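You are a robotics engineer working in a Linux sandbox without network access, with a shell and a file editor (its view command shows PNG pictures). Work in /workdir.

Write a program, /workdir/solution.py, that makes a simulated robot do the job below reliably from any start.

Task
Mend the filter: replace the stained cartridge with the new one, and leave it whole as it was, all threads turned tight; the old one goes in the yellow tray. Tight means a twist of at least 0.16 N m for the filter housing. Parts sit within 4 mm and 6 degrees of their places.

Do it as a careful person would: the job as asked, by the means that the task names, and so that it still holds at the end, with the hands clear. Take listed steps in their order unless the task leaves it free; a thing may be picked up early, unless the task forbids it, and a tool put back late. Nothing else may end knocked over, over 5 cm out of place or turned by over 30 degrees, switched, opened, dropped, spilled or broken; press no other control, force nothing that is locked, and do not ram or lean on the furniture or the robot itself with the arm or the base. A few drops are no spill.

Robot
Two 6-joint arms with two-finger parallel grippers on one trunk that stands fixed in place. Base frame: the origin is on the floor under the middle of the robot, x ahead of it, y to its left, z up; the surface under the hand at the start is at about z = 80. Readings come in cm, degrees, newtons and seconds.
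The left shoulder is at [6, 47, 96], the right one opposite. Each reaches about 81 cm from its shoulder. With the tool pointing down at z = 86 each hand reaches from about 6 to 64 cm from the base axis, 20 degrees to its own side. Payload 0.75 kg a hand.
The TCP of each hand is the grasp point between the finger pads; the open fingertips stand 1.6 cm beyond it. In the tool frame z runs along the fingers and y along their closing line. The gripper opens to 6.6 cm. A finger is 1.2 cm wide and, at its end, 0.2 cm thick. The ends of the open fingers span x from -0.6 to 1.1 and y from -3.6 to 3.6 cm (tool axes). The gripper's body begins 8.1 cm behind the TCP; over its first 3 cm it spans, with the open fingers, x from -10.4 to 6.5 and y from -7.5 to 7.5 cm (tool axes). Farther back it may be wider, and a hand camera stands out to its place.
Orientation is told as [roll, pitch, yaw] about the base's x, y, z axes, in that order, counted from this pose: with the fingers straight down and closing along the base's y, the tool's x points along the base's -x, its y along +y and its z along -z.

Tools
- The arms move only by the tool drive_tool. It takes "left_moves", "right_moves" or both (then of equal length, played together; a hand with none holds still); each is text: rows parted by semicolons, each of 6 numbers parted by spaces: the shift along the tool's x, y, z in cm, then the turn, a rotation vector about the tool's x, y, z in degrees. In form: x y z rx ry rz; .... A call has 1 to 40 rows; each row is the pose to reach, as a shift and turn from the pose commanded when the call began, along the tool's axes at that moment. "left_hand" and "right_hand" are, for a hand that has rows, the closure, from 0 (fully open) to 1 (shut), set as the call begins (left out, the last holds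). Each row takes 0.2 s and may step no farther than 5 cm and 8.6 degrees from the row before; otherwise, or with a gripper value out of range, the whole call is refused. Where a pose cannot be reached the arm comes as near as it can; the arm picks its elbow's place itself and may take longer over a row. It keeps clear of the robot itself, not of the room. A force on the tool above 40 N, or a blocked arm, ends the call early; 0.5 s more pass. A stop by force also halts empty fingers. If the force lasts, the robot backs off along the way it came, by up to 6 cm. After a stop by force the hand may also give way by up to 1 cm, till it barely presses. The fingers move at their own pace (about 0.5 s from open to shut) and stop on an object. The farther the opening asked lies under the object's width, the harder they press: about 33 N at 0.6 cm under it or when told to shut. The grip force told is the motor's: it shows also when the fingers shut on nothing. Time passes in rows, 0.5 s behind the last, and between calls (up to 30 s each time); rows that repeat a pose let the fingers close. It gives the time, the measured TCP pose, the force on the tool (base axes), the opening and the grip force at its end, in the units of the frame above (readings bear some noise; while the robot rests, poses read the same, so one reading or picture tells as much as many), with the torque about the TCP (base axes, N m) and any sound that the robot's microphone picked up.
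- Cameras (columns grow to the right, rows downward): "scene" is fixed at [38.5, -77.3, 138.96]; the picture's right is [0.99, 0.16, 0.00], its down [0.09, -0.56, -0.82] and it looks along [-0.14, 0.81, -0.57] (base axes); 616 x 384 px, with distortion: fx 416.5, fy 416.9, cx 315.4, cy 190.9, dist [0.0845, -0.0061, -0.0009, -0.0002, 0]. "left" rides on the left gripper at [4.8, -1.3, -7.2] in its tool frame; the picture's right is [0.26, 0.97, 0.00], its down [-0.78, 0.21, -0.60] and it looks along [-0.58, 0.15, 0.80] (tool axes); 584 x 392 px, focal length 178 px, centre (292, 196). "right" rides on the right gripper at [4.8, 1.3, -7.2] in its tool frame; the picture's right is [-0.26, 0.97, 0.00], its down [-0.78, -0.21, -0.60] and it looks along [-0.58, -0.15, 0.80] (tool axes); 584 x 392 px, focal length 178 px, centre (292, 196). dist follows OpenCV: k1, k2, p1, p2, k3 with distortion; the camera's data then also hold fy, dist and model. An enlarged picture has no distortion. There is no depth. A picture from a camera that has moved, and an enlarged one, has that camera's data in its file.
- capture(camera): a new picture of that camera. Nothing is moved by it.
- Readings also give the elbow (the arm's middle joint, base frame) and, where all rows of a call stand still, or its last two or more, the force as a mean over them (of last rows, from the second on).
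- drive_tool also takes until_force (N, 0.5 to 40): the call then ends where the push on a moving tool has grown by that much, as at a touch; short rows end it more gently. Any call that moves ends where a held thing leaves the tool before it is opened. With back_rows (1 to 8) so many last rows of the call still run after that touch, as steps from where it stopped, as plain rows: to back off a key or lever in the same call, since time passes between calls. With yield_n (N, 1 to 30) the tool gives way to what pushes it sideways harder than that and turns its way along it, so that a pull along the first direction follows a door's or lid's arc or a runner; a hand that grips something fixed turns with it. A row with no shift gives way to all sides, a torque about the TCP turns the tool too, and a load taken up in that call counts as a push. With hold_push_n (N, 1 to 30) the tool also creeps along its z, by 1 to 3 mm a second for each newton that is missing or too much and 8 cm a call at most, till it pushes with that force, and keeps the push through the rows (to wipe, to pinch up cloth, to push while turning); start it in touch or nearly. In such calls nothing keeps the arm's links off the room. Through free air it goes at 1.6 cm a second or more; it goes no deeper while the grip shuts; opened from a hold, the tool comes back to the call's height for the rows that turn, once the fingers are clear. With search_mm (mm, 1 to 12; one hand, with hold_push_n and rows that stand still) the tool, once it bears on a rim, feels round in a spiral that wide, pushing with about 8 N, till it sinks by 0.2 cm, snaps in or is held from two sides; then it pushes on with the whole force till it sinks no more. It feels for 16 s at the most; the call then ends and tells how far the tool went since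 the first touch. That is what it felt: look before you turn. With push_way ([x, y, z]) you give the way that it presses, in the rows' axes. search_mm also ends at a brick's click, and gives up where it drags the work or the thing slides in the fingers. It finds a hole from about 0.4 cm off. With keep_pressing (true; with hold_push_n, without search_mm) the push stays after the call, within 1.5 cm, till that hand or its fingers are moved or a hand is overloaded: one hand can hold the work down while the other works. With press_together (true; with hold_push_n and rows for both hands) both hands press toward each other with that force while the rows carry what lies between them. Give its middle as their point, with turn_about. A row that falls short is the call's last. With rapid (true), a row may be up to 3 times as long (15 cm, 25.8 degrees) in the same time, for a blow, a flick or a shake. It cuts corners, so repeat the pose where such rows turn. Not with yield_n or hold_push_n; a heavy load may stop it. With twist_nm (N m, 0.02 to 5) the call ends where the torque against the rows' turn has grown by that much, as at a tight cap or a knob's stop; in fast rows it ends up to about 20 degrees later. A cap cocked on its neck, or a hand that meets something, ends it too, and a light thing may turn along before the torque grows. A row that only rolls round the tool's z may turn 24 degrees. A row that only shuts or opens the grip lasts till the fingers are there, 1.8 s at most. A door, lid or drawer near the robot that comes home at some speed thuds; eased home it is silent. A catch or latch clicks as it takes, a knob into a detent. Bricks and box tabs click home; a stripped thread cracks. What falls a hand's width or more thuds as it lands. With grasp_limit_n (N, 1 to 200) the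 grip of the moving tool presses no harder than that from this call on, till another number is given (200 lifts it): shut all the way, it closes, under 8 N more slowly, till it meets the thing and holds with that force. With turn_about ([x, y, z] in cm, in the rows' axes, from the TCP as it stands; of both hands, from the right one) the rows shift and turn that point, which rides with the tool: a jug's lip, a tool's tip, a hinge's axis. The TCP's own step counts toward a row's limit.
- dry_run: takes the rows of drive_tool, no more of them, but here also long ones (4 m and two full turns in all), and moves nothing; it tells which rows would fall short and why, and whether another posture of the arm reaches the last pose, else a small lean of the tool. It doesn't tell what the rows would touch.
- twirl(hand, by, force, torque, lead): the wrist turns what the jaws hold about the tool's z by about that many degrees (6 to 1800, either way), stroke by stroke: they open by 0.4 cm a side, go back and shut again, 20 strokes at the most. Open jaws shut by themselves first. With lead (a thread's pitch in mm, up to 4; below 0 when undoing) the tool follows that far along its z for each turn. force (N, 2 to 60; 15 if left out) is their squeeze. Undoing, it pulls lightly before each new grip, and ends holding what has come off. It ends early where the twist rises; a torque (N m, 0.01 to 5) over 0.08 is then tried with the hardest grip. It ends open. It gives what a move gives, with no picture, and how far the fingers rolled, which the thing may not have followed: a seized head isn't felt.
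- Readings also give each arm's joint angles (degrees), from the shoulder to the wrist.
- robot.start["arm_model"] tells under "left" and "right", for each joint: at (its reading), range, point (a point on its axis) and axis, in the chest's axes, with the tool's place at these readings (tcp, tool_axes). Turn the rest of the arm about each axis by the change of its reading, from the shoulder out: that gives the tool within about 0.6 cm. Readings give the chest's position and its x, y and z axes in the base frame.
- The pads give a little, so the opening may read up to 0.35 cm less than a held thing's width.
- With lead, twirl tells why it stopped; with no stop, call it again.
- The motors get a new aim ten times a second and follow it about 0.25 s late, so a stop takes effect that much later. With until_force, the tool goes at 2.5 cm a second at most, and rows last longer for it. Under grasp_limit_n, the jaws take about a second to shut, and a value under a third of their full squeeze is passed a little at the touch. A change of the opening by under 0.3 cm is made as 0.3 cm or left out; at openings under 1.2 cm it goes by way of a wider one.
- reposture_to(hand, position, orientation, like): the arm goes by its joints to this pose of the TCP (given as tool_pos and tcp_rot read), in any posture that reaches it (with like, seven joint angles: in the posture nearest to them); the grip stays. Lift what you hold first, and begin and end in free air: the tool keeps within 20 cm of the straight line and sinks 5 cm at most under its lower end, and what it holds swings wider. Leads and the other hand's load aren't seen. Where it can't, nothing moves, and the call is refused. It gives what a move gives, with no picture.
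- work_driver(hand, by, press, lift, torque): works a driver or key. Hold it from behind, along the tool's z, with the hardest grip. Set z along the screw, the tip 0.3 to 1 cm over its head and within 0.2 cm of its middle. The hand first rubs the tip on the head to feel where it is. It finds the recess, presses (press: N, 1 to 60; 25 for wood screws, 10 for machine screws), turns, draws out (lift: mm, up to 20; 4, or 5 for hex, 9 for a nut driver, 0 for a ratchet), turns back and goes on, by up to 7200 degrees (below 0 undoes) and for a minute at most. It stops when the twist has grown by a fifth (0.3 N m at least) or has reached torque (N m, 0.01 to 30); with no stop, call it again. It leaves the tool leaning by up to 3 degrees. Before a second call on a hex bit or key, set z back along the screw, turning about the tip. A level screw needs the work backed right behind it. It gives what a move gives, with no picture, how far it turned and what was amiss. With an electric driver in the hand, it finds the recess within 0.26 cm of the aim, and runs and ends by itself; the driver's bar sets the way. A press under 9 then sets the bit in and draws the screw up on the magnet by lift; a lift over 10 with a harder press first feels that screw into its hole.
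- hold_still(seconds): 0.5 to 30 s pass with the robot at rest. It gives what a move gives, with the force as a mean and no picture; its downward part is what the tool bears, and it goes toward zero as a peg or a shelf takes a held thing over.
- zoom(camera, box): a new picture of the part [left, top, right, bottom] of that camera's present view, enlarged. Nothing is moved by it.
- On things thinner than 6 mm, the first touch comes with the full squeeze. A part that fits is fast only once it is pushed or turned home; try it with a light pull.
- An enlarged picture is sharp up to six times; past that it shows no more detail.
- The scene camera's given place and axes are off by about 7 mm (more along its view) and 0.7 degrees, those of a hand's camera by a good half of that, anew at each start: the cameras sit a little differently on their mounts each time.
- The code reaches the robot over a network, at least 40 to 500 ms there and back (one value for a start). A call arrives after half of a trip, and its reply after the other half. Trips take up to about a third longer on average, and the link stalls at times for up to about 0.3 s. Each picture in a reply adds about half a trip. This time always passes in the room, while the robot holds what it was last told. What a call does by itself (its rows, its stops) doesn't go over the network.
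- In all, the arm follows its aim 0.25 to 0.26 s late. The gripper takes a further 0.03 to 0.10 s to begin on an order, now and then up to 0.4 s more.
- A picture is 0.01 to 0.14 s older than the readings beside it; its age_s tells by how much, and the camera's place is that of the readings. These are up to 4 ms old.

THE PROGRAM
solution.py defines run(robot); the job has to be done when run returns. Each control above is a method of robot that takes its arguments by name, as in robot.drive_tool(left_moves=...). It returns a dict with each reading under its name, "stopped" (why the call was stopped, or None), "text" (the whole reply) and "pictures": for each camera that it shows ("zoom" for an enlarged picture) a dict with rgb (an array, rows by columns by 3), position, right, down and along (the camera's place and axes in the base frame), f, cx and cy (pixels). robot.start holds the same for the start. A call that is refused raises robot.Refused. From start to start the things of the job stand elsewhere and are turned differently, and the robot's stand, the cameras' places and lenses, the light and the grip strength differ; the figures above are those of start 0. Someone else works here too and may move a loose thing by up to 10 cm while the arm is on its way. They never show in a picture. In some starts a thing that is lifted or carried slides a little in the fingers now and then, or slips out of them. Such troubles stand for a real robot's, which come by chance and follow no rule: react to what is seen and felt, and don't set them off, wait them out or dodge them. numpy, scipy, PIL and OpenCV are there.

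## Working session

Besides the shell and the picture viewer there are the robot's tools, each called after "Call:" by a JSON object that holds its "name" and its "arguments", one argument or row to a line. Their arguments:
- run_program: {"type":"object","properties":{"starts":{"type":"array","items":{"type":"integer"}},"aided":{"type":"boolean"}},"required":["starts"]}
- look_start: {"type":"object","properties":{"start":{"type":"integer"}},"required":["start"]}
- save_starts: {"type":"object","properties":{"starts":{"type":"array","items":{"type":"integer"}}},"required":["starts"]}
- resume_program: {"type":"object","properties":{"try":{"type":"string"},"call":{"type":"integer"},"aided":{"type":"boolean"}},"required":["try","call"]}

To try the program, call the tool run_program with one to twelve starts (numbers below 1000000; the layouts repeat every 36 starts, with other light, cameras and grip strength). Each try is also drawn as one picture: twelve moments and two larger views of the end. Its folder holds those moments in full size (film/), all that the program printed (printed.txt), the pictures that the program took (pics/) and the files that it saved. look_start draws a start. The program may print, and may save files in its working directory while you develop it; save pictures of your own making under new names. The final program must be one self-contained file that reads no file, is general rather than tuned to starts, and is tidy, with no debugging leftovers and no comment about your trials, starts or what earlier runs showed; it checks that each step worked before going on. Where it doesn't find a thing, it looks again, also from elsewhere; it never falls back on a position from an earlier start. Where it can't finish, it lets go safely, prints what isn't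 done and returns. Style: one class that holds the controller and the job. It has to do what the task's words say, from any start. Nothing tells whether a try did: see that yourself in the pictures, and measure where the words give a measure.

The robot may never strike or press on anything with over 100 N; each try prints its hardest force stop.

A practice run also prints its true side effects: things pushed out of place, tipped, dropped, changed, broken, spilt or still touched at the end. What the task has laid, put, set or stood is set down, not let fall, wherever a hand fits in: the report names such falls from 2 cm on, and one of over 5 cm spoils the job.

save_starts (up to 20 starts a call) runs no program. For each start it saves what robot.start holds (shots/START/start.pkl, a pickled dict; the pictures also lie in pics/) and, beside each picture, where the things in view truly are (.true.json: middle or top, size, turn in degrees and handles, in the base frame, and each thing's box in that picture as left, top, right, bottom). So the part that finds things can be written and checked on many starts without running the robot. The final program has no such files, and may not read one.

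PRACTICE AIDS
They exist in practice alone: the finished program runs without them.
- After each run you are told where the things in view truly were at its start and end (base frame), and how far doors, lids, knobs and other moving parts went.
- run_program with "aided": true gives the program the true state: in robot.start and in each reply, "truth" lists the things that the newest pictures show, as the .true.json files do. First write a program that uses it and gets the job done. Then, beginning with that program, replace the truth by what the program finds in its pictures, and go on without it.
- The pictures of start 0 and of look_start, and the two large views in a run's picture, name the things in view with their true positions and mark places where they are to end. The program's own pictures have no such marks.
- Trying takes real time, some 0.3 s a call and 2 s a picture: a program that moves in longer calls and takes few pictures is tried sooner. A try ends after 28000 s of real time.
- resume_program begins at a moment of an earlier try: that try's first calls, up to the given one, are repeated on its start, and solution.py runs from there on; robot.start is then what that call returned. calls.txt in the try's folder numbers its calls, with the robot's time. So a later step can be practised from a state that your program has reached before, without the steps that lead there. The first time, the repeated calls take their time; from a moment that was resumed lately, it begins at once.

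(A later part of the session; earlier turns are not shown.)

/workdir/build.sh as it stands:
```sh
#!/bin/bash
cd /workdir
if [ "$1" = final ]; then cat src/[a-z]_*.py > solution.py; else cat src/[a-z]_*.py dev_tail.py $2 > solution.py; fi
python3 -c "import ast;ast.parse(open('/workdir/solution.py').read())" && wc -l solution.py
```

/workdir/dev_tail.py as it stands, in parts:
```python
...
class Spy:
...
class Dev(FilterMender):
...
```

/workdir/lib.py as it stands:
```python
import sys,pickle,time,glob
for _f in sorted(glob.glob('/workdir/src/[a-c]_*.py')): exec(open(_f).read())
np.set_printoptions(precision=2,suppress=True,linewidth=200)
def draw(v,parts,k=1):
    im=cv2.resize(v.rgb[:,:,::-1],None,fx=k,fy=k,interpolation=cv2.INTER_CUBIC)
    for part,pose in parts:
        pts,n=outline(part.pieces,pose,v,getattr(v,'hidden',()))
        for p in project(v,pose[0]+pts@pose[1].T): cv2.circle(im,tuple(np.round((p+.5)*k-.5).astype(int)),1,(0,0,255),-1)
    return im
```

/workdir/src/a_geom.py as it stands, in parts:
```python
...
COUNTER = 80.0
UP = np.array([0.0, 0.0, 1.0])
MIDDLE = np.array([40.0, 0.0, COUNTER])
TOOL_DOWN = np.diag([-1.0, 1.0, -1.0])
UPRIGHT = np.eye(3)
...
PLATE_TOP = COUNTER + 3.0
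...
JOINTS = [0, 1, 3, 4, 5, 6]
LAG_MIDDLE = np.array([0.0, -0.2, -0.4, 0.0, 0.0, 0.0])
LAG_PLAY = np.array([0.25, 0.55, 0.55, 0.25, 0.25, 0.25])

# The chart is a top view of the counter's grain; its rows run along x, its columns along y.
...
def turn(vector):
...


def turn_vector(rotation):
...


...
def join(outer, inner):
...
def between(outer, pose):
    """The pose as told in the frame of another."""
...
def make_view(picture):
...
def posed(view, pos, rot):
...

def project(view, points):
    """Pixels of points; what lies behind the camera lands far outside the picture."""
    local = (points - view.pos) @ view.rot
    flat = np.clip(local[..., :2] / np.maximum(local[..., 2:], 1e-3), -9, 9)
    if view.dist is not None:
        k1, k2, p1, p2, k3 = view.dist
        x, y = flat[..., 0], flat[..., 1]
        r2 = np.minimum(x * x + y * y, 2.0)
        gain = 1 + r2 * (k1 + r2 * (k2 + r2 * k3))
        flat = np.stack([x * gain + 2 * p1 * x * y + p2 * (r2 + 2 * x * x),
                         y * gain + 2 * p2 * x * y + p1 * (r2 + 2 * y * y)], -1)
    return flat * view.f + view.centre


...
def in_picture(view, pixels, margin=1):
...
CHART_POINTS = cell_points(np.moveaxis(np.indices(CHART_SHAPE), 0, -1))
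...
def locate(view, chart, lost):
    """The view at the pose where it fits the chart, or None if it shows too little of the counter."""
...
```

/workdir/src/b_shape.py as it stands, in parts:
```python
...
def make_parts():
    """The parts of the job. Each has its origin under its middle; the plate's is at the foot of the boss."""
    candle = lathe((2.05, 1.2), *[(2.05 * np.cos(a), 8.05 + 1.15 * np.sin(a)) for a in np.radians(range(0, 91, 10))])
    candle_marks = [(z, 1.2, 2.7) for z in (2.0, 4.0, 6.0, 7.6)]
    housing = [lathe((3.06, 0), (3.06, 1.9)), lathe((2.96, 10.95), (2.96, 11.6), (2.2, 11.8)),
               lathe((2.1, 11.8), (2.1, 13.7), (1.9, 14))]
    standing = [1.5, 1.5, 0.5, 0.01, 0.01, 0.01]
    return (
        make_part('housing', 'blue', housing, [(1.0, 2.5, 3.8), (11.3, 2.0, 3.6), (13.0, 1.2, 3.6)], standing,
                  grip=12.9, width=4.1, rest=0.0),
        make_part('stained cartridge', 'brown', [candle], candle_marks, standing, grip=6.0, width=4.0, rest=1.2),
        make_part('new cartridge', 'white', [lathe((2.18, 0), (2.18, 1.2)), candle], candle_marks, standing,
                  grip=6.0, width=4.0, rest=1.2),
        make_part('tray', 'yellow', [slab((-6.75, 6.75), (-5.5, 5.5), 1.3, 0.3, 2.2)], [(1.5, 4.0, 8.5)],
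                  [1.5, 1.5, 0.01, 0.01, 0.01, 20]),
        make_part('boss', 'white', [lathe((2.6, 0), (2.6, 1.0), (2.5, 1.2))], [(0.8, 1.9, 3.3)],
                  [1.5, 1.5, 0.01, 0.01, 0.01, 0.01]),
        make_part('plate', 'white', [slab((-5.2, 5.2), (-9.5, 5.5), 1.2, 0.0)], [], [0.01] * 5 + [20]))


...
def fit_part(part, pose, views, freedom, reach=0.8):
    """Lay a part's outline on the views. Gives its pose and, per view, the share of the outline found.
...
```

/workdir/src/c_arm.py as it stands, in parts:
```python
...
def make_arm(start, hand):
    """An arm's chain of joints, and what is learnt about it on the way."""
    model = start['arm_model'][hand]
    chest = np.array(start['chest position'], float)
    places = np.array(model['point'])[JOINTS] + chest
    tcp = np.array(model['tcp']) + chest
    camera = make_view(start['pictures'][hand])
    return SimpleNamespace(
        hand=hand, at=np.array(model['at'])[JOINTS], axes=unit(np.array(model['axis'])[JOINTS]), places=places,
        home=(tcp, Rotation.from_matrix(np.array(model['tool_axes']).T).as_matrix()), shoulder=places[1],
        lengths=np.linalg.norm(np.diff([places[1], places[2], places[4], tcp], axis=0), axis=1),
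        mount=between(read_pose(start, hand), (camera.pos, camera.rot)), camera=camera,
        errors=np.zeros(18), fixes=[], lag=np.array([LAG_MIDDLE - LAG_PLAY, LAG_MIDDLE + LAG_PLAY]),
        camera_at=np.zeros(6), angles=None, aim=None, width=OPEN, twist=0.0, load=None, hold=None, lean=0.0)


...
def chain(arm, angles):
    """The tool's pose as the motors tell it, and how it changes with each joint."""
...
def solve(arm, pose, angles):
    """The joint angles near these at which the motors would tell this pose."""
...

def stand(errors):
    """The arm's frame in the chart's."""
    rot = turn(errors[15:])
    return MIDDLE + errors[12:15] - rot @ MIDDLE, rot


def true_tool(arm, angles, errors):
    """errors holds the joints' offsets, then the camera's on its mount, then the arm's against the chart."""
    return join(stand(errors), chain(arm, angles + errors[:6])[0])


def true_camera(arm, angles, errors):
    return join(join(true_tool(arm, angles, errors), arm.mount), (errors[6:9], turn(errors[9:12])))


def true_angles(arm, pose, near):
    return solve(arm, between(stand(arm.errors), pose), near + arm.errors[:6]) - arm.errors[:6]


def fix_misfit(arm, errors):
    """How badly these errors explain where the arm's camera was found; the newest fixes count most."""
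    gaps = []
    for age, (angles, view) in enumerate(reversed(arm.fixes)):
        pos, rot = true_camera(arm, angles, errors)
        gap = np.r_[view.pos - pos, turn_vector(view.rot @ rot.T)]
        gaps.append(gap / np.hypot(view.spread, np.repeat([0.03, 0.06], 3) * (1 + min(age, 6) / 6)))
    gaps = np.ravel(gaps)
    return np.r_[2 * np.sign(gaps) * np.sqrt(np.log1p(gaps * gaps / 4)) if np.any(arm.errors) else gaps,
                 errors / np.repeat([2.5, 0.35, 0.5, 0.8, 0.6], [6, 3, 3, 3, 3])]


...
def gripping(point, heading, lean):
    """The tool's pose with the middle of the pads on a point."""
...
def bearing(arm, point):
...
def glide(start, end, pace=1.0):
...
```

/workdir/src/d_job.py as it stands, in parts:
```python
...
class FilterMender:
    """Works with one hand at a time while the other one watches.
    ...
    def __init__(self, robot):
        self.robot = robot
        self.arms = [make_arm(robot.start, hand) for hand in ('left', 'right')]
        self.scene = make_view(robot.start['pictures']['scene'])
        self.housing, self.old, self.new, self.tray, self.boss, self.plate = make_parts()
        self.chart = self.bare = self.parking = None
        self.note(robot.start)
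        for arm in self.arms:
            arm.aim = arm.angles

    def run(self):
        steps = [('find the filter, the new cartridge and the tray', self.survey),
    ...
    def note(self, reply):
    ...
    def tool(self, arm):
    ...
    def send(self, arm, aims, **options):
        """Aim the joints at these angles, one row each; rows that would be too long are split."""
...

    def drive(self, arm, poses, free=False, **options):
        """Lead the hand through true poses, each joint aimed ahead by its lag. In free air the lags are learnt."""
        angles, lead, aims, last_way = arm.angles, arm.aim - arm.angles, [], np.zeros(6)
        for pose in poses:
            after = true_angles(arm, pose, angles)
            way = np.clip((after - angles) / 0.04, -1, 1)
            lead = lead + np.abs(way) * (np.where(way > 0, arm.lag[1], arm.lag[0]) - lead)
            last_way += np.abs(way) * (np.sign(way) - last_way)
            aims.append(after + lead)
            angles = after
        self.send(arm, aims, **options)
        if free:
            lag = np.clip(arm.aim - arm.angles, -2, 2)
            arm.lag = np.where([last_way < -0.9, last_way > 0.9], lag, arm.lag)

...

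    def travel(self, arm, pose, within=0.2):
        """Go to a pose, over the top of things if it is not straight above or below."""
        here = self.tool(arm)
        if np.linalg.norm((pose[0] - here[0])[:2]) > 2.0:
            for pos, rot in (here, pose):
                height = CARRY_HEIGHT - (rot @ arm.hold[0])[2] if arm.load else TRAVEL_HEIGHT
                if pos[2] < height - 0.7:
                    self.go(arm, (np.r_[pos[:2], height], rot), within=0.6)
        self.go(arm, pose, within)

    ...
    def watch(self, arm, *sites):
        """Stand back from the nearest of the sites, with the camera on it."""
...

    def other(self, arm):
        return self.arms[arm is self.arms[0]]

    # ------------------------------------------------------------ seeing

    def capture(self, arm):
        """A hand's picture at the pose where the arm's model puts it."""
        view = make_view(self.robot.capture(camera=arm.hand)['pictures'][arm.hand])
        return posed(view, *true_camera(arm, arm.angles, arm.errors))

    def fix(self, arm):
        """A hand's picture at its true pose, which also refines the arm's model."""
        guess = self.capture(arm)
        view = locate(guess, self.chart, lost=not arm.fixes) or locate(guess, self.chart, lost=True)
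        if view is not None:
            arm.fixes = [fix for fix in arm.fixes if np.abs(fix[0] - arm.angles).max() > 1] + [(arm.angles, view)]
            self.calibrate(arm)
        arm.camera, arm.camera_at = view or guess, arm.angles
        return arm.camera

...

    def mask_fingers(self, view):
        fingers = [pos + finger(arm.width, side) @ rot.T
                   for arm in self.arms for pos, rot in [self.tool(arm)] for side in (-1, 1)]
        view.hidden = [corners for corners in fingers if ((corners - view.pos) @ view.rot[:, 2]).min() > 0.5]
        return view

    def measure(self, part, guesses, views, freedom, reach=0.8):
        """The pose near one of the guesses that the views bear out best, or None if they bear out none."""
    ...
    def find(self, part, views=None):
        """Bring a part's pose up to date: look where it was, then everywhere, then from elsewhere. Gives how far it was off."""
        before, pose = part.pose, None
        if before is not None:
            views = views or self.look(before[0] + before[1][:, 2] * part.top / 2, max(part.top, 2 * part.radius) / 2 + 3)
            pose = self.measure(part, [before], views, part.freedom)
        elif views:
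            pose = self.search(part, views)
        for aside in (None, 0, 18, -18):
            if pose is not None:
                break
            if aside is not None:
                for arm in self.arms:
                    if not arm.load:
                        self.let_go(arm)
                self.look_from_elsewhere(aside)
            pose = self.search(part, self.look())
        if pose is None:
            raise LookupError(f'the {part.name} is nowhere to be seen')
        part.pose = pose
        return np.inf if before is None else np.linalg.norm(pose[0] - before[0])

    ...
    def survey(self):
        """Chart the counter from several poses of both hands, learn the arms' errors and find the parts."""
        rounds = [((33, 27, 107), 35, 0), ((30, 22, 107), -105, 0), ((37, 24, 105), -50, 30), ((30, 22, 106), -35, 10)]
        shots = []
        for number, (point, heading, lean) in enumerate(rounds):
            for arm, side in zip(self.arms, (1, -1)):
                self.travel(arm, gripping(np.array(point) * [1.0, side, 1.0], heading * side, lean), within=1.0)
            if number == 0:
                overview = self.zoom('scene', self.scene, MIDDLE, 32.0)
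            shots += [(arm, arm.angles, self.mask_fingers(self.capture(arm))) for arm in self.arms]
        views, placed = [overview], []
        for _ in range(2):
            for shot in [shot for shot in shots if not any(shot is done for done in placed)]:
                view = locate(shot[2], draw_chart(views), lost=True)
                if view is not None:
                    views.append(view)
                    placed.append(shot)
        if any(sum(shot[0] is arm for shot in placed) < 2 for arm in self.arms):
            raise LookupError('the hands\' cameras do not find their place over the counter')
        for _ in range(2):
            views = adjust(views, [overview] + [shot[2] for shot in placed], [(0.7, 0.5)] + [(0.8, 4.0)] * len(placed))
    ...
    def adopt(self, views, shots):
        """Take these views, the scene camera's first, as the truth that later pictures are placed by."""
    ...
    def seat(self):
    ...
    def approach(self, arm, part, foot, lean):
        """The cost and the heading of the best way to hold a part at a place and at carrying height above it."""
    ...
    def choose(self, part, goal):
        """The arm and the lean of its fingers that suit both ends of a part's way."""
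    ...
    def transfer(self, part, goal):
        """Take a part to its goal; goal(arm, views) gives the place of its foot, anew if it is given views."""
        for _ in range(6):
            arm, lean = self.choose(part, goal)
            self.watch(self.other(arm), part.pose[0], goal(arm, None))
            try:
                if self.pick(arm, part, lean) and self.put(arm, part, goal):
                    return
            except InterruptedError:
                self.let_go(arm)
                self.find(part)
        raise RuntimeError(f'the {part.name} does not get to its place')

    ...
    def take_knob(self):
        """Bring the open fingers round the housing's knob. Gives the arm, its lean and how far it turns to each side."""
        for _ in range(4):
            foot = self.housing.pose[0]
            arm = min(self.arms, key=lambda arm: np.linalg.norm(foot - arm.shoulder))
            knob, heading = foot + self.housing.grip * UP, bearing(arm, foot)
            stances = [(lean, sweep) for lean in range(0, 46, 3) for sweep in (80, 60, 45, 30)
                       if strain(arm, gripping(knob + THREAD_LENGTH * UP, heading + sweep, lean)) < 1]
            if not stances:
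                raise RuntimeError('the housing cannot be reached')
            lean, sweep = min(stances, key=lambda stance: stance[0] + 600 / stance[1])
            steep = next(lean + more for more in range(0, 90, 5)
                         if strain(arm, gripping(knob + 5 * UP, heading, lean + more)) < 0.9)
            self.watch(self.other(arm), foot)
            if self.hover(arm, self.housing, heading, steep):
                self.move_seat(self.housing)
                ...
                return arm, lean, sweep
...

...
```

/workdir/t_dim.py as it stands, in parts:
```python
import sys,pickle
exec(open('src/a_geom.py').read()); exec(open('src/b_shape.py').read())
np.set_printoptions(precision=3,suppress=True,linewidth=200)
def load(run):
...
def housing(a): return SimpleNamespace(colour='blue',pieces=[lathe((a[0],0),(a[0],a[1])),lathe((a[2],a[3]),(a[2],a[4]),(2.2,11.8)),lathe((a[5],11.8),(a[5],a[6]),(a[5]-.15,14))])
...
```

```bash
cd /workdir && python3 - <<'EOF'
s=open('src/d_job.py').read()
i=s.index("    def drive(self"); j=s.index("    def travel(self")
s=s[:i]+'''    def reset_aim(self, arm):
        """Rows count from the commanded pose, which no reading tells; this makes it a known one."""
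        pos, rot = chain(arm, arm.angles)[0]
        orientation = Rotation.from_matrix(rot @ TOOL_DOWN).as_euler('xyz', degrees=True)
        arm.aim = arm.angles
        self.note(self.robot.reposture_to(hand=arm.hand, position=pos.tolist(), orientation=orientation.tolist(),
                                          like=np.insert(arm.angles, 2, 0).tolist()))

    def drive(self, arm, poses, free=False, **options):
        """Lead the hand through true poses, each moving joint aimed ahead by its lag. In free air the lags are learnt."""
        path = [arm.angles]
        for pose in poses:
            path.append(true_angles(arm, pose, path[-1]))
        reached, way, aims = arm.angles, np.zeros(6), []
        for angles in path[1:]:
            moved = np.abs(angles - reached) > JOINT_GRAIN
            way = np.where(moved, np.sign(angles - reached), way)
            reached = np.where(moved, angles, reached)
            aims.append(angles + np.choose(way.astype(int) + 1, [arm.lag[0], arm.lag.mean(0), arm.lag[1]]))
        self.send(arm, aims + [aims[-1], path[-1] + arm.lag.mean(0)], **options)
        if free:
            arm.lag += 0.35 * np.array([way < 0, way > 0]) * np.clip(path[-1] - arm.angles, -0.6, 0.6)

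    def go(self, arm, pose, within=0.1, pace=1.0):
        """Glide to a pose through free air and close in on it; a held part is placed by its foot."""
        self.drive(arm, glide(self.tool(arm), pose, pace), free=True)
        point = arm.hold if arm.load else (np.zeros(3), UPRIGHT)
        for attempt in range(16):
            off = np.linalg.norm((join(pose, point)[0] - join(self.tool(arm), point)[0]) * [1, 1, 0.6])
            if off < within * (1 + attempt / 12):
                return
            self.drive(arm, [pose], free=True)
        if off > 1.0:
            raise InterruptedError(f'the {arm.hand} hand does not get where it should')

'''+s[j:]
s=s.replace("""        for arm in self.arms:
            arm.aim = arm.angles

    def run""","""
    def run""")
s=s.replace("""        shots = []
""","""        shots = []
        for arm in self.arms:
            self.reset_aim(arm)
""")
open('src/d_job.py','w').write(s)
s=open('src/a_geom.py').read()
s=s.replace("LAG_PLAY = np.array([0.25, 0.55, 0.55, 0.25, 0.25, 0.25])\n","LAG_PLAY = np.array([0.22, 0.6, 0.5, 0.2, 0.2, 0.2])\nJOINT_GRAIN = np.array([0.06, 0.08, 0.1, 0.2, 0.2, 0.3])\n").replace("LAG_MIDDLE = np.array([0.0, -0.2, -0.4, 0.0, 0.0, 0.0])","LAG_MIDDLE = np.array([0.0, -0.3, -0.3, 0.0, 0.0, 0.0])")
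open('src/a_geom.py','w').write(s)
EOF
cat > x_fric.py <<'EOF'
def run(robot):
    job = Dev(Spy(robot)); arm = job.arms[0]; out = {}
    for a in job.arms:
        job.reset_aim(a); print(a.aim - a.angles)
    FilterMender.go(job, job.arms[1], gripping(np.array([28, -38, 106.]), 30, 0), 1)
    def err(pose): return np.r_[job.tool(arm)[0] - pose[0], np.linalg.norm(turn_vector(job.tool(arm)[1] @ pose[1].T))]
    spots = (([36, 12, 103.], -50, 0), ([44, 0, 106.], -50, 35), ([40, 25, 101.], -30, 0), ([38, -10, 103.], -55, 40))
    for name in range(3):
        for P, h, l in spots:
            pose = gripping(np.array(P), h, l)
            job.drive(arm, glide(job.tool(arm), (pose[0] + 3 * UP, pose[1])) + glide((pose[0] + 3 * UP, pose[1]), pose, .5), free=True)
            e = [err(pose)]
            for k in range(9):
                if k < 6: job.drive(arm, [pose], free=True)
                else: job.send(arm, [arm.aim] * 3)
                e.append(err(pose))
            e = np.array(e)
            print(l, np.round(np.linalg.norm(e[:, :3], axis=1) * 10, 1), np.round(e[-1:, 3], 1))
        print(arm.lag)
EOF
./build.sh dev x_fric.py
```

```text
1203 solution.py
```

Call:
{"name": "run_program", "arguments": {
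  "starts": [2],
  "aided": true
}}

```text
start 2: the program ran to its end; ended at 194 s after 126 calls; force stops 0; side effects: none; picture: runs/015_start2/film.png
truly, at the start (base frame, cm): cartridge middle [33.5, 29.4, 84.6], turned -17.0 degrees; filter housing middle [36.5, 10.0, 90.0], turned -90.0 degrees; stained cartridge middle [36.5, 10.0, 88.8], turned -90.0 degrees; scrap top [35.0, -12.5, 80.4], turned -88.0 degrees; yellow tray middle [35.0, -12.5, 81.1], turned -88.0 degrees; small rice bowl middle [43.2, 49.0, 82.8], turned -100.0 degrees; induction plate heat dial middle [56.4, 44.0, 83.7], turned to 210.0 degrees (shut 210.0, open 0.0); ginger root middle [53.5, 27.0, 81.1], turned -10.0 degrees; water filter base middle [36.5, 6.2, 87.0], turned -90.0 degrees; dial middle [55.0, 19.0, 84.8], turned to 0.0 degrees (shut 0.0, open 355.0); kitchen timer middle [55.0, 19.0, 81.7], turned -100.0 degrees; pepper mill's head middle [65.0, 15.0, 94.7], turned to 0.0 degrees (shut 0.0, open 360.0); mug middle [54.0, -21.0, 84.7], turned -120.0 degrees; pepper mill middle [65.0, 15.0, 86.1], turned -90.0 degrees; rice cooker heat dial middle [59.3, -3.8, 85.2], turned to 210.0 degrees (shut 210.0, open 0.0); small sauce bowl middle [54.5, 8.0, 82.5], turned -120.0 degrees
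truly, at the end (base frame, cm): cartridge middle [33.5, 29.4, 84.6], turned -17.0 degrees; filter housing middle [36.5, 10.0, 90.0], turned -90.0 degrees; stained cartridge middle [36.5, 10.0, 88.8], turned -90.0 degrees; scrap top [35.0, -12.5, 80.4], turned -88.0 degrees; yellow tray middle [35.0, -12.5, 81.1], turned -88.0 degrees; mug middle [54.0, -21.0, 84.7], turned -120.0 degrees; water filter base middle [36.5, 6.2, 87.0], turned -90.0 degrees; striped tea towel middle [36.1, -39.7, 80.1], its own corners [[24.8, -26.2, 80.1], [24.4, -52.0, 80.1], [46.6, -52.7, 80.3], [47.1, -27.0, 80.1]], 100% lying open; rice cooker heat dial middle [59.3, -3.8, 85.2], turned to 210.0 degrees (shut 210.0, open 0.0); small sauce bowl middle [54.5, 8.0, 82.5], turned -120.0 degrees; rice cooker lid middle [72.3, -5.2, 101.5], turned -96.0 degrees; pepper mill's head middle [65.0, 15.0, 94.7], turned to 0.0 degrees (shut 0.0, open 360.0); dial middle [55.0, 19.0, 84.8], turned to 0.0 degrees (shut 0.0, open 355.0); rice cooker middle [72.3, -5.2, 89.5], turned -96.0 degrees; kettle switch middle [59.7, -39.1, 83.8], turned to 0.0 degrees (shut 0.0, open 14.0); kitchen timer middle [55.0, 19.0, 81.7], turned -100.0 degrees
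truly, parts that move: induction plate heat dial turns from 210 (shut) to 0 (open) degrees: 210 at the start, 210 to 210 on the way, 210 at the end; dial turns from 0 (shut) to 355 (open) degrees: 0 at the start, 0 to 0 on the way, 0 at the end; pepper mill's head turns from 0 (shut) to 360 (open) degrees: 0 at the start, 0 to 0 on the way, 0 at the end; rice cooker heat dial turns from 210 (shut) to 0 (open) degrees: 210 at the start, 210 to 210 on the way, 210 at the end; kettle switch turns from 0 (shut) to 14 (open) degrees: 0 at the start, 0 to 0 on the way, 0 at the end
[-0.02 -0.29 -0.06  0.09  0.01 -0.02]
[ 0.   -0.5  -0.07  0.03 -0.1   0.01]
0 [10.   7.2  4.7  3.4  3.3  1.2  0.5  0.7  0.7  0.8] [0.1]
35 [4.4 1.7 2.5 1.  1.5 1.1 0.5 0.7 0.9 1. ] [0.1]
0 [3.8 2.  1.2 1.4 0.4 0.5 0.5 0.5 0.4 0.4] [0.1]
40 [7.  3.4 4.6 5.7 2.3 1.8 1.1 0.9 0.7 0.8] [0.3]
[[-0.17 -1.89 -1.38 -0.18  0.07 -0.19]
 [ 0.29  0.02 -0.26  0.2   0.03  0.28]]
0 [1.3 1.2 1.4 1.2 0.9 0.9 0.8 0.7 0.6 0.7] [0.2]
35 [2.  2.2 1.6 6.  3.9 1.3 1.3 1.4 1.4 1.4] [0.2]
0 [1.2 3.4 0.9 0.9 1.  1.4 0.9 1.1 1.2 1.2] [0.2]
40 [3.8 3.9 0.5 1.1 3.2 1.2 1.6 1.8 1.6 1.5] [0.1]
[[-0.25 -2.21 -1.27 -0.14  0.07 -0.24]
 [ 0.22 -0.19 -0.16  0.15 -0.15  0.42]]
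0 [4.1 2.2 2.9 1.  2.  1.9 1.6 1.6 1.7 1.8] [0.2]
35 [1.  0.9 1.6 2.8 1.4 1.2 0.9 0.7 0.8 0.8] [0.1]
0 [1.  1.3 1.3 1.3 1.3 1.4 1.9 1.4 1.6 1.7] [0.1]
40 [3.  3.8 0.1 4.6 2.4 1.8 0.4 0.4 0.4 0.5] [0.1]
[[-0.28 -2.2  -1.11 -0.17 -0.09 -0.31]
 [ 0.23 -0.31 -0.27  0.15 -0.17  0.39]]
```

```bash
cd /workdir && python3 - <<'EOF'
s=open('src/a_geom.py').read()
s=s.replace("LAG_PLAY = np.array([0.22, 0.6, 0.5, 0.2, 0.2, 0.2])","LAG_PLAY = np.array([0.22, 0.7, 0.5, 0.18, 0.12, 0.3])").replace("[0.0, -0.3, -0.3, 0.0, 0.0, 0.0]","[0.0, -0.7, -0.55, 0.0, 0.0, 0.0]")
s=s.replace('''def project(view''','''def rescaled(view, scale):
    return posed(view, MIDDLE + (view.pos - MIDDLE) * scale, view.rot)


def project(view''')
open('src/a_geom.py','w').write(s)

s=open('src/c_arm.py').read()
i=s.index("def stand(errors)"); j=s.index("def fix_misfit")
s=s[:i]+'''def true_tool(arm, angles, errors):
    """errors holds the joints' offsets, the camera's on its mount, and the chart's shift, turn and stretch."""
    pos, rot = chain(arm, angles + errors[:6])[0]
    return join((MIDDLE + errors[12:15], turn(errors[15:18])), ((pos - MIDDLE) * (1 + errors[18] / 100), rot))


def true_camera(arm, angles, errors):
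    return join(join(true_tool(arm, angles, errors), arm.mount), (errors[6:9], turn(errors[9:12])))


def off_chart(arm, pose):
    """A pose of the chart in the arm's own frame."""
    pos, rot = between((MIDDLE + arm.errors[12:15], turn(arm.errors[15:18])), pose)
    return MIDDLE + pos / (1 + arm.errors[18] / 100), rot


def true_angles(arm, pose, near):
    return solve(arm, off_chart(arm, pose), near + arm.errors[:6]) - arm.errors[:6]


'''+s[j:]
s=s.replace("np.repeat([2.5, 0.35, 0.5, 0.8, 0.6], [6, 3, 3, 3, 3])","np.repeat([2.5, 0.35, 0.5, 0.8, 0.6, 0.6], [6, 3, 3, 3, 3, 1])").replace("np.zeros(18)","np.zeros(19)").replace("between(stand(arm.errors), pose)","off_chart(arm, pose)")
s=s.replace("camera=camera,\n","camera=None,\n").replace("camera_at=np.zeros(6), ","camera_at=None, ")
open('src/c_arm.py','w').write(s)

s=open('src/b_shape.py').read()
s=s.replace("grip=12.9","grip=13.1")
open('src/b_shape.py','w').write(s)

s=open('src/d_job.py').read()
i=s.index("        for _ in range(2):\n            # The housing's"); j=s.index("        self.bare = ")
s=s[:i]+'''        # The housing's known height gives the chart its scale.
        close, scale, middle = self.look_at(self.housing), 1.0, PLATE_TOP + 10
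        for _ in range(3):
            self.housing.pose = fit_part(self.housing, self.housing.pose, [rescaled(view, scale) for view in close],
                                         self.housing.freedom, 0.5)[0]
            scale *= (middle - COUNTER) / (middle - COUNTER + self.housing.pose[0][2] - PLATE_TOP)
        views = [rescaled(view, scale) for view in views]
        self.adopt(views, placed)
'''+s[j:]
s=s.replace("""            self.calibrate(arm)
            self.calibrate(arm)
""","""            arm.camera_at, arm.camera = arm.fixes[-1]
            self.calibrate(arm)
            self.calibrate(arm)
""")
s=s.replace("views = views or self.look(before[0] + before[1][:, 2] * part.top / 2, max(part.top, 2 * part.radius) / 2 + 3)\n            pose = self.measure(part, [before], views, part.freedom)","pose = self.measure(part, [before], views or self.look_at(part), part.freedom)")
i=s.index("    def capture(self"); j=s.index("    def mask_fingers")
s=s[:i]+'''    def picture(self, reply, name):
        self.note(reply)
        return make_view(reply['pictures'][name])

    def capture(self, arm):
        """A hand's picture at the pose where the arm's model puts it."""
        view = self.picture(self.robot.capture(camera=arm.hand), arm.hand)
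        return posed(view, *true_camera(arm, arm.angles, arm.errors))

    def fix(self, arm):
        """A hand's picture at its true pose, which also refines the arm's model."""
        guess = self.capture(arm)
        view = locate(guess, self.chart, lost=False) or locate(guess, self.chart, lost=True)
        if view is not None:
            arm.fixes = [fix for fix in arm.fixes if np.abs(fix[0] - arm.angles).max() > 2] + [(arm.angles, view)]
            self.calibrate(arm)
        arm.camera, arm.camera_at = view or guess, arm.angles
        return arm.camera

    def calibrate(self, arm):
        arm.errors = least_squares(lambda errors: fix_misfit(arm, errors), arm.errors, max_nfev=8).x

    def zoom(self, arm, site, radius):
        """An enlarged picture of a site from a hand's camera or the scene's, or None if that does not face it."""
        camera = arm.camera if arm else self.scene
        centre = project(camera, site)
        if not in_picture(camera, centre):
            return None
        half = radius * camera.f[0] / ((site - camera.pos) @ camera.rot[:, 2])
        box = np.r_[np.maximum(centre - half, 0), np.minimum(centre + half, camera.rgb.shape[1::-1])]
        view = self.picture(self.robot.zoom(camera=arm.hand if arm else 'scene', box=[int(edge) for edge in box]), 'zoom')
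        pose = camera.pos, camera.rot
        if arm:
            pose = join(pose, between(*(true_camera(arm, angles, arm.errors) for angles in (arm.camera_at, arm.angles))))
        return posed(view, *pose)

    def look(self, site=None, radius=10.0):
        """A view from each camera: of a site, or of the whole workplace."""
        views = [self.zoom(None, *((MIDDLE, 36.0) if site is None else (site, radius)))]
        for arm in self.arms:
            wide = site is None or np.linalg.norm(site - true_camera(arm, arm.angles, arm.errors)[0]) < 2 * radius
            if wide or np.abs(arm.angles - arm.camera_at).max() > 2:
                self.fix(arm)
            views.append(arm.camera if wide else self.zoom(arm, site, radius))
        return [self.mask_fingers(view) for view in views if view is not None]

    def look_at(self, part):
        pos, rot = part.pose
        return self.look(pos + rot[:, 2] * part.top / 2, max(part.top / 2, part.radius) + 3)

'''+s[j:]
s=s.replace("overview = self.zoom('scene', self.scene, MIDDLE, 32.0)","overview = self.zoom(None, MIDDLE, 32.0)")
s=s.replace("""            self.watch(self.other(arm), part.pose[0], goal(arm, None))
""","""            self.make_way(arm, part.pose[0], goal(arm, None))
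""").replace("            self.watch(self.other(arm), foot)\n","            self.make_way(arm, foot)\n")
s=s.replace('''    def other(self, arm):
        return self.arms[arm is self.arms[0]]
''','''    def make_way(self, arm, *sites):
        """Have the other hand watch the sites where this one is to work."""
        other = self.arms[arm is self.arms[0]]
        if (self.tool(arm)[0][1] - self.seat()[1]) * np.sign(other.shoulder[1]) > 3:
            self.watch(arm, self.seat())
        self.watch(other, *sites)
''')
open('src/d_job.py','w').write(s)
EOF
cat > t_plan.py <<'EOF'
exec(open('lib.py').read()); exec(open('src/d_job.py').read())
import json
seen=set()
for s in range(36):
    th={}
    for c in ('left','right','scene'):
        for t in json.load(open(f'shots/{s}/pics/000_{c}.true.json'))['things']: th[t['name']]=t
    J=FilterMender(SimpleNamespace(start=pickle.load(open(f'shots/{s}/start.pkl','rb'))))
    H=np.r_[th['filter housing']['centre'][:2],83]; C=np.r_[th['cartridge']['centre'][:2],80]; I=UPRIGHT
    J.plate.pose=H,I; J.housing.pose=H+.6*UP,I; J.new.pose=C,I; J.tray.pose=H+[-1.5,-22.5,-3],I; J.old.pose=H+1.2*UP,I
    P=CHART_POINTS[...,:2]-H[:2]; box=lambda c,h:np.linalg.norm(np.maximum(np.abs(P-c)-h,0),axis=-1)
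    J.bare=np.maximum(0,np.min([P[...,0]+10.5,-P[...,0]+23,P[...,1]+36,box([0,-2],[5.2,7.5]),box([-1.5,-22.5],[5.5,6.75])]+[np.linalg.norm(P-c[:2],axis=-1)-c[2] for c in([18,-2,5],[18.5,9,3.1],[17,17,3.5],[17.5,-31,5],[6.7,39,5.8],[*(C-H)[:2],2.2])],0)).astype(np.float32)
    out=[]
    for part,goal in ((J.housing,J.parking_place),(J.old,J.tray_place),(J.new,J.cartridge_seat),(J.housing,J.housing_seat)):
        arm,lean=J.choose(part,goal); g=goal(arm,None); a=[J.approach(arm,part,f,lean) for f in (part.pose[0],g)]
        out.append('%s%d(%+d,%+d|%d)'%(arm.hand[0],lean,a[0][1]-bearing(arm,part.pose[0]),a[1][1]-bearing(arm,g),a[0][0]+a[1][0])+(str((g-H)[:2].round().astype(int)) if goal==J.parking_place else ''))
        part.pose=g,I
    print(s,H[:2],(C-H)[:2].round().astype(int),*out)
EOF
python3 t_plan.py
```

```text
0 [41.5 -5. ] [-2 19] r20(+0,+15|2)[ 11 -20] r10(+30,+0|5) l30(-50,+0|5) r20(+15,+0|2)
1 [36.5 -5. ] [-2 17] r10(+0,+0|2)[ 11 -20] r10(+29,+0|4) l20(+0,+0|2) r10(+0,+0|2)
2 [36.5 10. ] [-3 19] l0(+0,+0|0)[-4 32] l40(+50,+15|13) l0(-49,+0|5) l0(+0,+0|0)
3 [36.5 10. ] [ 2 20] l0(+0,+0|0)[-4 32] l40(-50,+15|13) l0(-14,+0|2) l0(+0,+0|0)
4 [36.5 -5. ] [ 5 12] r10(+0,+0|2)[ 11 -20] r10(+30,+0|4) l20(+0,+0|3) r10(+0,+0|2)
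5 [36.5  0. ] [-4 20] l20(+0,+0|1)[-4 33] r10(+15,+0|6) l10(+50,+0|9) l20(+0,+0|1)
6 [36.5  0. ] [-2 16] l20(+0,+0|1)[-4 29] r10(+15,+0|6) l10(+50,+0|8) l20(+0,+0|1)
7 [36.5  0. ] [ 5 20] l20(+0,+0|1)[-4 30] r10(+14,+0|6) l10(-15,+0|11) l20(+0,+0|1)
8 [41.5  5. ] [-4 10] l20(+0,+0|0)[-4 24] r45(-50,-70|14) l5(-49,+0|12) l20(+0,+0|0)
9 [46.5 10. ] [ 2 11] l20(+0,+0|0)[-4 22] l50(+50,+15|21) l5(-30,+0|9) l20(+0,+0|0)
10 [46.5 -5. ] [ 2 16] r25(+0,+15|5)[ 11 -20] r15(+29,+0|19) l35(-50,+0|6) r25(+15,+0|5)
11 [36.5 -5. ] [ 7 14] r10(+0,+0|2)[ 11 -20] r10(+30,+0|4) l20(+0,+0|3) r10(+0,+0|2)
12 [41.5 10. ] [ 3 18] l10(+0,+0|0)[-4 28] l45(-70,+15|14) l0(-15,+0|1) l10(+0,+0|0)
13 [41.5 -5. ] [-5 20] r20(+0,+14|2)[ 11 -20] r10(+30,+0|5) l30(+50,+0|5) r20(+14,+0|2)
14 [41.5 -5. ] [ 6 15] r20(+0,+15|2)[ 11 -20] r10(+30,+0|5) l30(+0,+0|1) r20(+15,+0|2)
15 [36.5  0. ] [-1 14] l20(+0,+0|1)[-4 26] r10(+15,+0|6) l10(+70,+0|12) l20(+0,+0|1)
16 [46.5 -5. ] [-7 14] r25(+0,+15|5)[ 11 -20] r15(+30,+0|19) r35(+0,-50|5) r25(+15,+0|5)
17 [36.5 -5. ] [ 7 14] r10(+0,+0|2)[ 11 -20] r10(+29,+0|4) l20(+0,+0|2) r10(+0,+0|2)
18 [ 36.5 -10. ] [-4 10] r0(+0,+0|1)[ 11 -20] r10(+30,+0|7) r5(+0,+30|3) r0(+0,+0|1)
19 [36.5  0. ] [ 6 12] l20(+0,+0|1)[-4 20] r10(+15,+0|6) l10(+0,+0|8) l20(+0,+0|1)
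20 [41.5  5. ] [-6 13] l20(+0,+0|0)[-4 26] r45(-50,+70|13) l10(+30,+0|6) l20(+0,+0|0)
21 [41.5  5. ] [ 6 12] l20(+0,+0|0)[-4 20] r45(-50,-70|13) l5(+0,+0|8) l20(+0,+0|0)
22 [36.5 -5. ] [ 6 16] r10(+0,+0|2)[ 11 -20] r10(+29,+0|4) l20(+0,+0|3) r10(+0,+0|2)
23 [41.5  5. ] [ 1 25] l20(+0,+0|0)[-3 14] r45(-50,-70|13) l10(-70,+0|9) l20(+0,+0|0)
24 [41.5 10. ] [-6 21] l10(+0,+0|0)[ 4 13] l45(+50,+15|15) l0(+70,+0|9) l10(+0,+0|0)
25 [41.5 -5. ] [-2 20] r20(+0,+15|2)[ 11 -20] r10(+30,+0|5) l30(-50,+0|5) r20(+15,+0|2)
26 [41.5  5. ] [ 0 14] l20(+0,+0|0)[-4 26] r45(-50,-70|13) l5(-30,+0|11) l20(+0,+0|0)
27 [41.5 -5. ] [ 7 17] r40(+0,+0|1)[-4 13] r10(+30,+15|5) l45(-70,+50|20) r40(+0,+0|1)
28 [36.5  0. ] [-2 14] l20(+0,+0|1)[-4 28] r10(+14,+0|6) l10(+50,+0|7) l20(+0,+0|1)
29 [36.5 -5. ] [-1 18] r10(+0,+0|2)[ 11 -20] r10(+30,+0|4) l20(+0,+0|2) r10(+0,+0|2)
30 [46.5 10. ] [-2 16] l20(+0,+0|0)[-4 28] l50(+50,+15|21) l5(-50,+0|12) l20(+0,+0|0)
31 [36.5  0. ] [-4 16] l20(+0,+0|1)[-4 28] r10(+15,+0|6) l10(+50,+0|10) l20(+0,+0|1)
32 [46.5 10. ] [ 6 13] l20(+0,+0|0)[-4 21] l50(+50,+15|21) l5(-14,+0|9) l20(+0,+0|0)
33 [36.5  5. ] [ 1 12] l10(+0,+0|1)[-4 24] r20(+15,+0|20) l0(-15,+0|1) l10(+0,+0|1)
34 [36.5  0. ] [-2 17] l20(+0,+0|1)[-4 30] r10(+15,+0|6) l10(+50,+0|7) l20(+0,+0|1)
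35 [36.5  5. ] [ 2 22] l10(+0,+0|1)[-4 33] r20(+15,+0|20) l0(-15,+0|1) l10(+0,+0|1)
```

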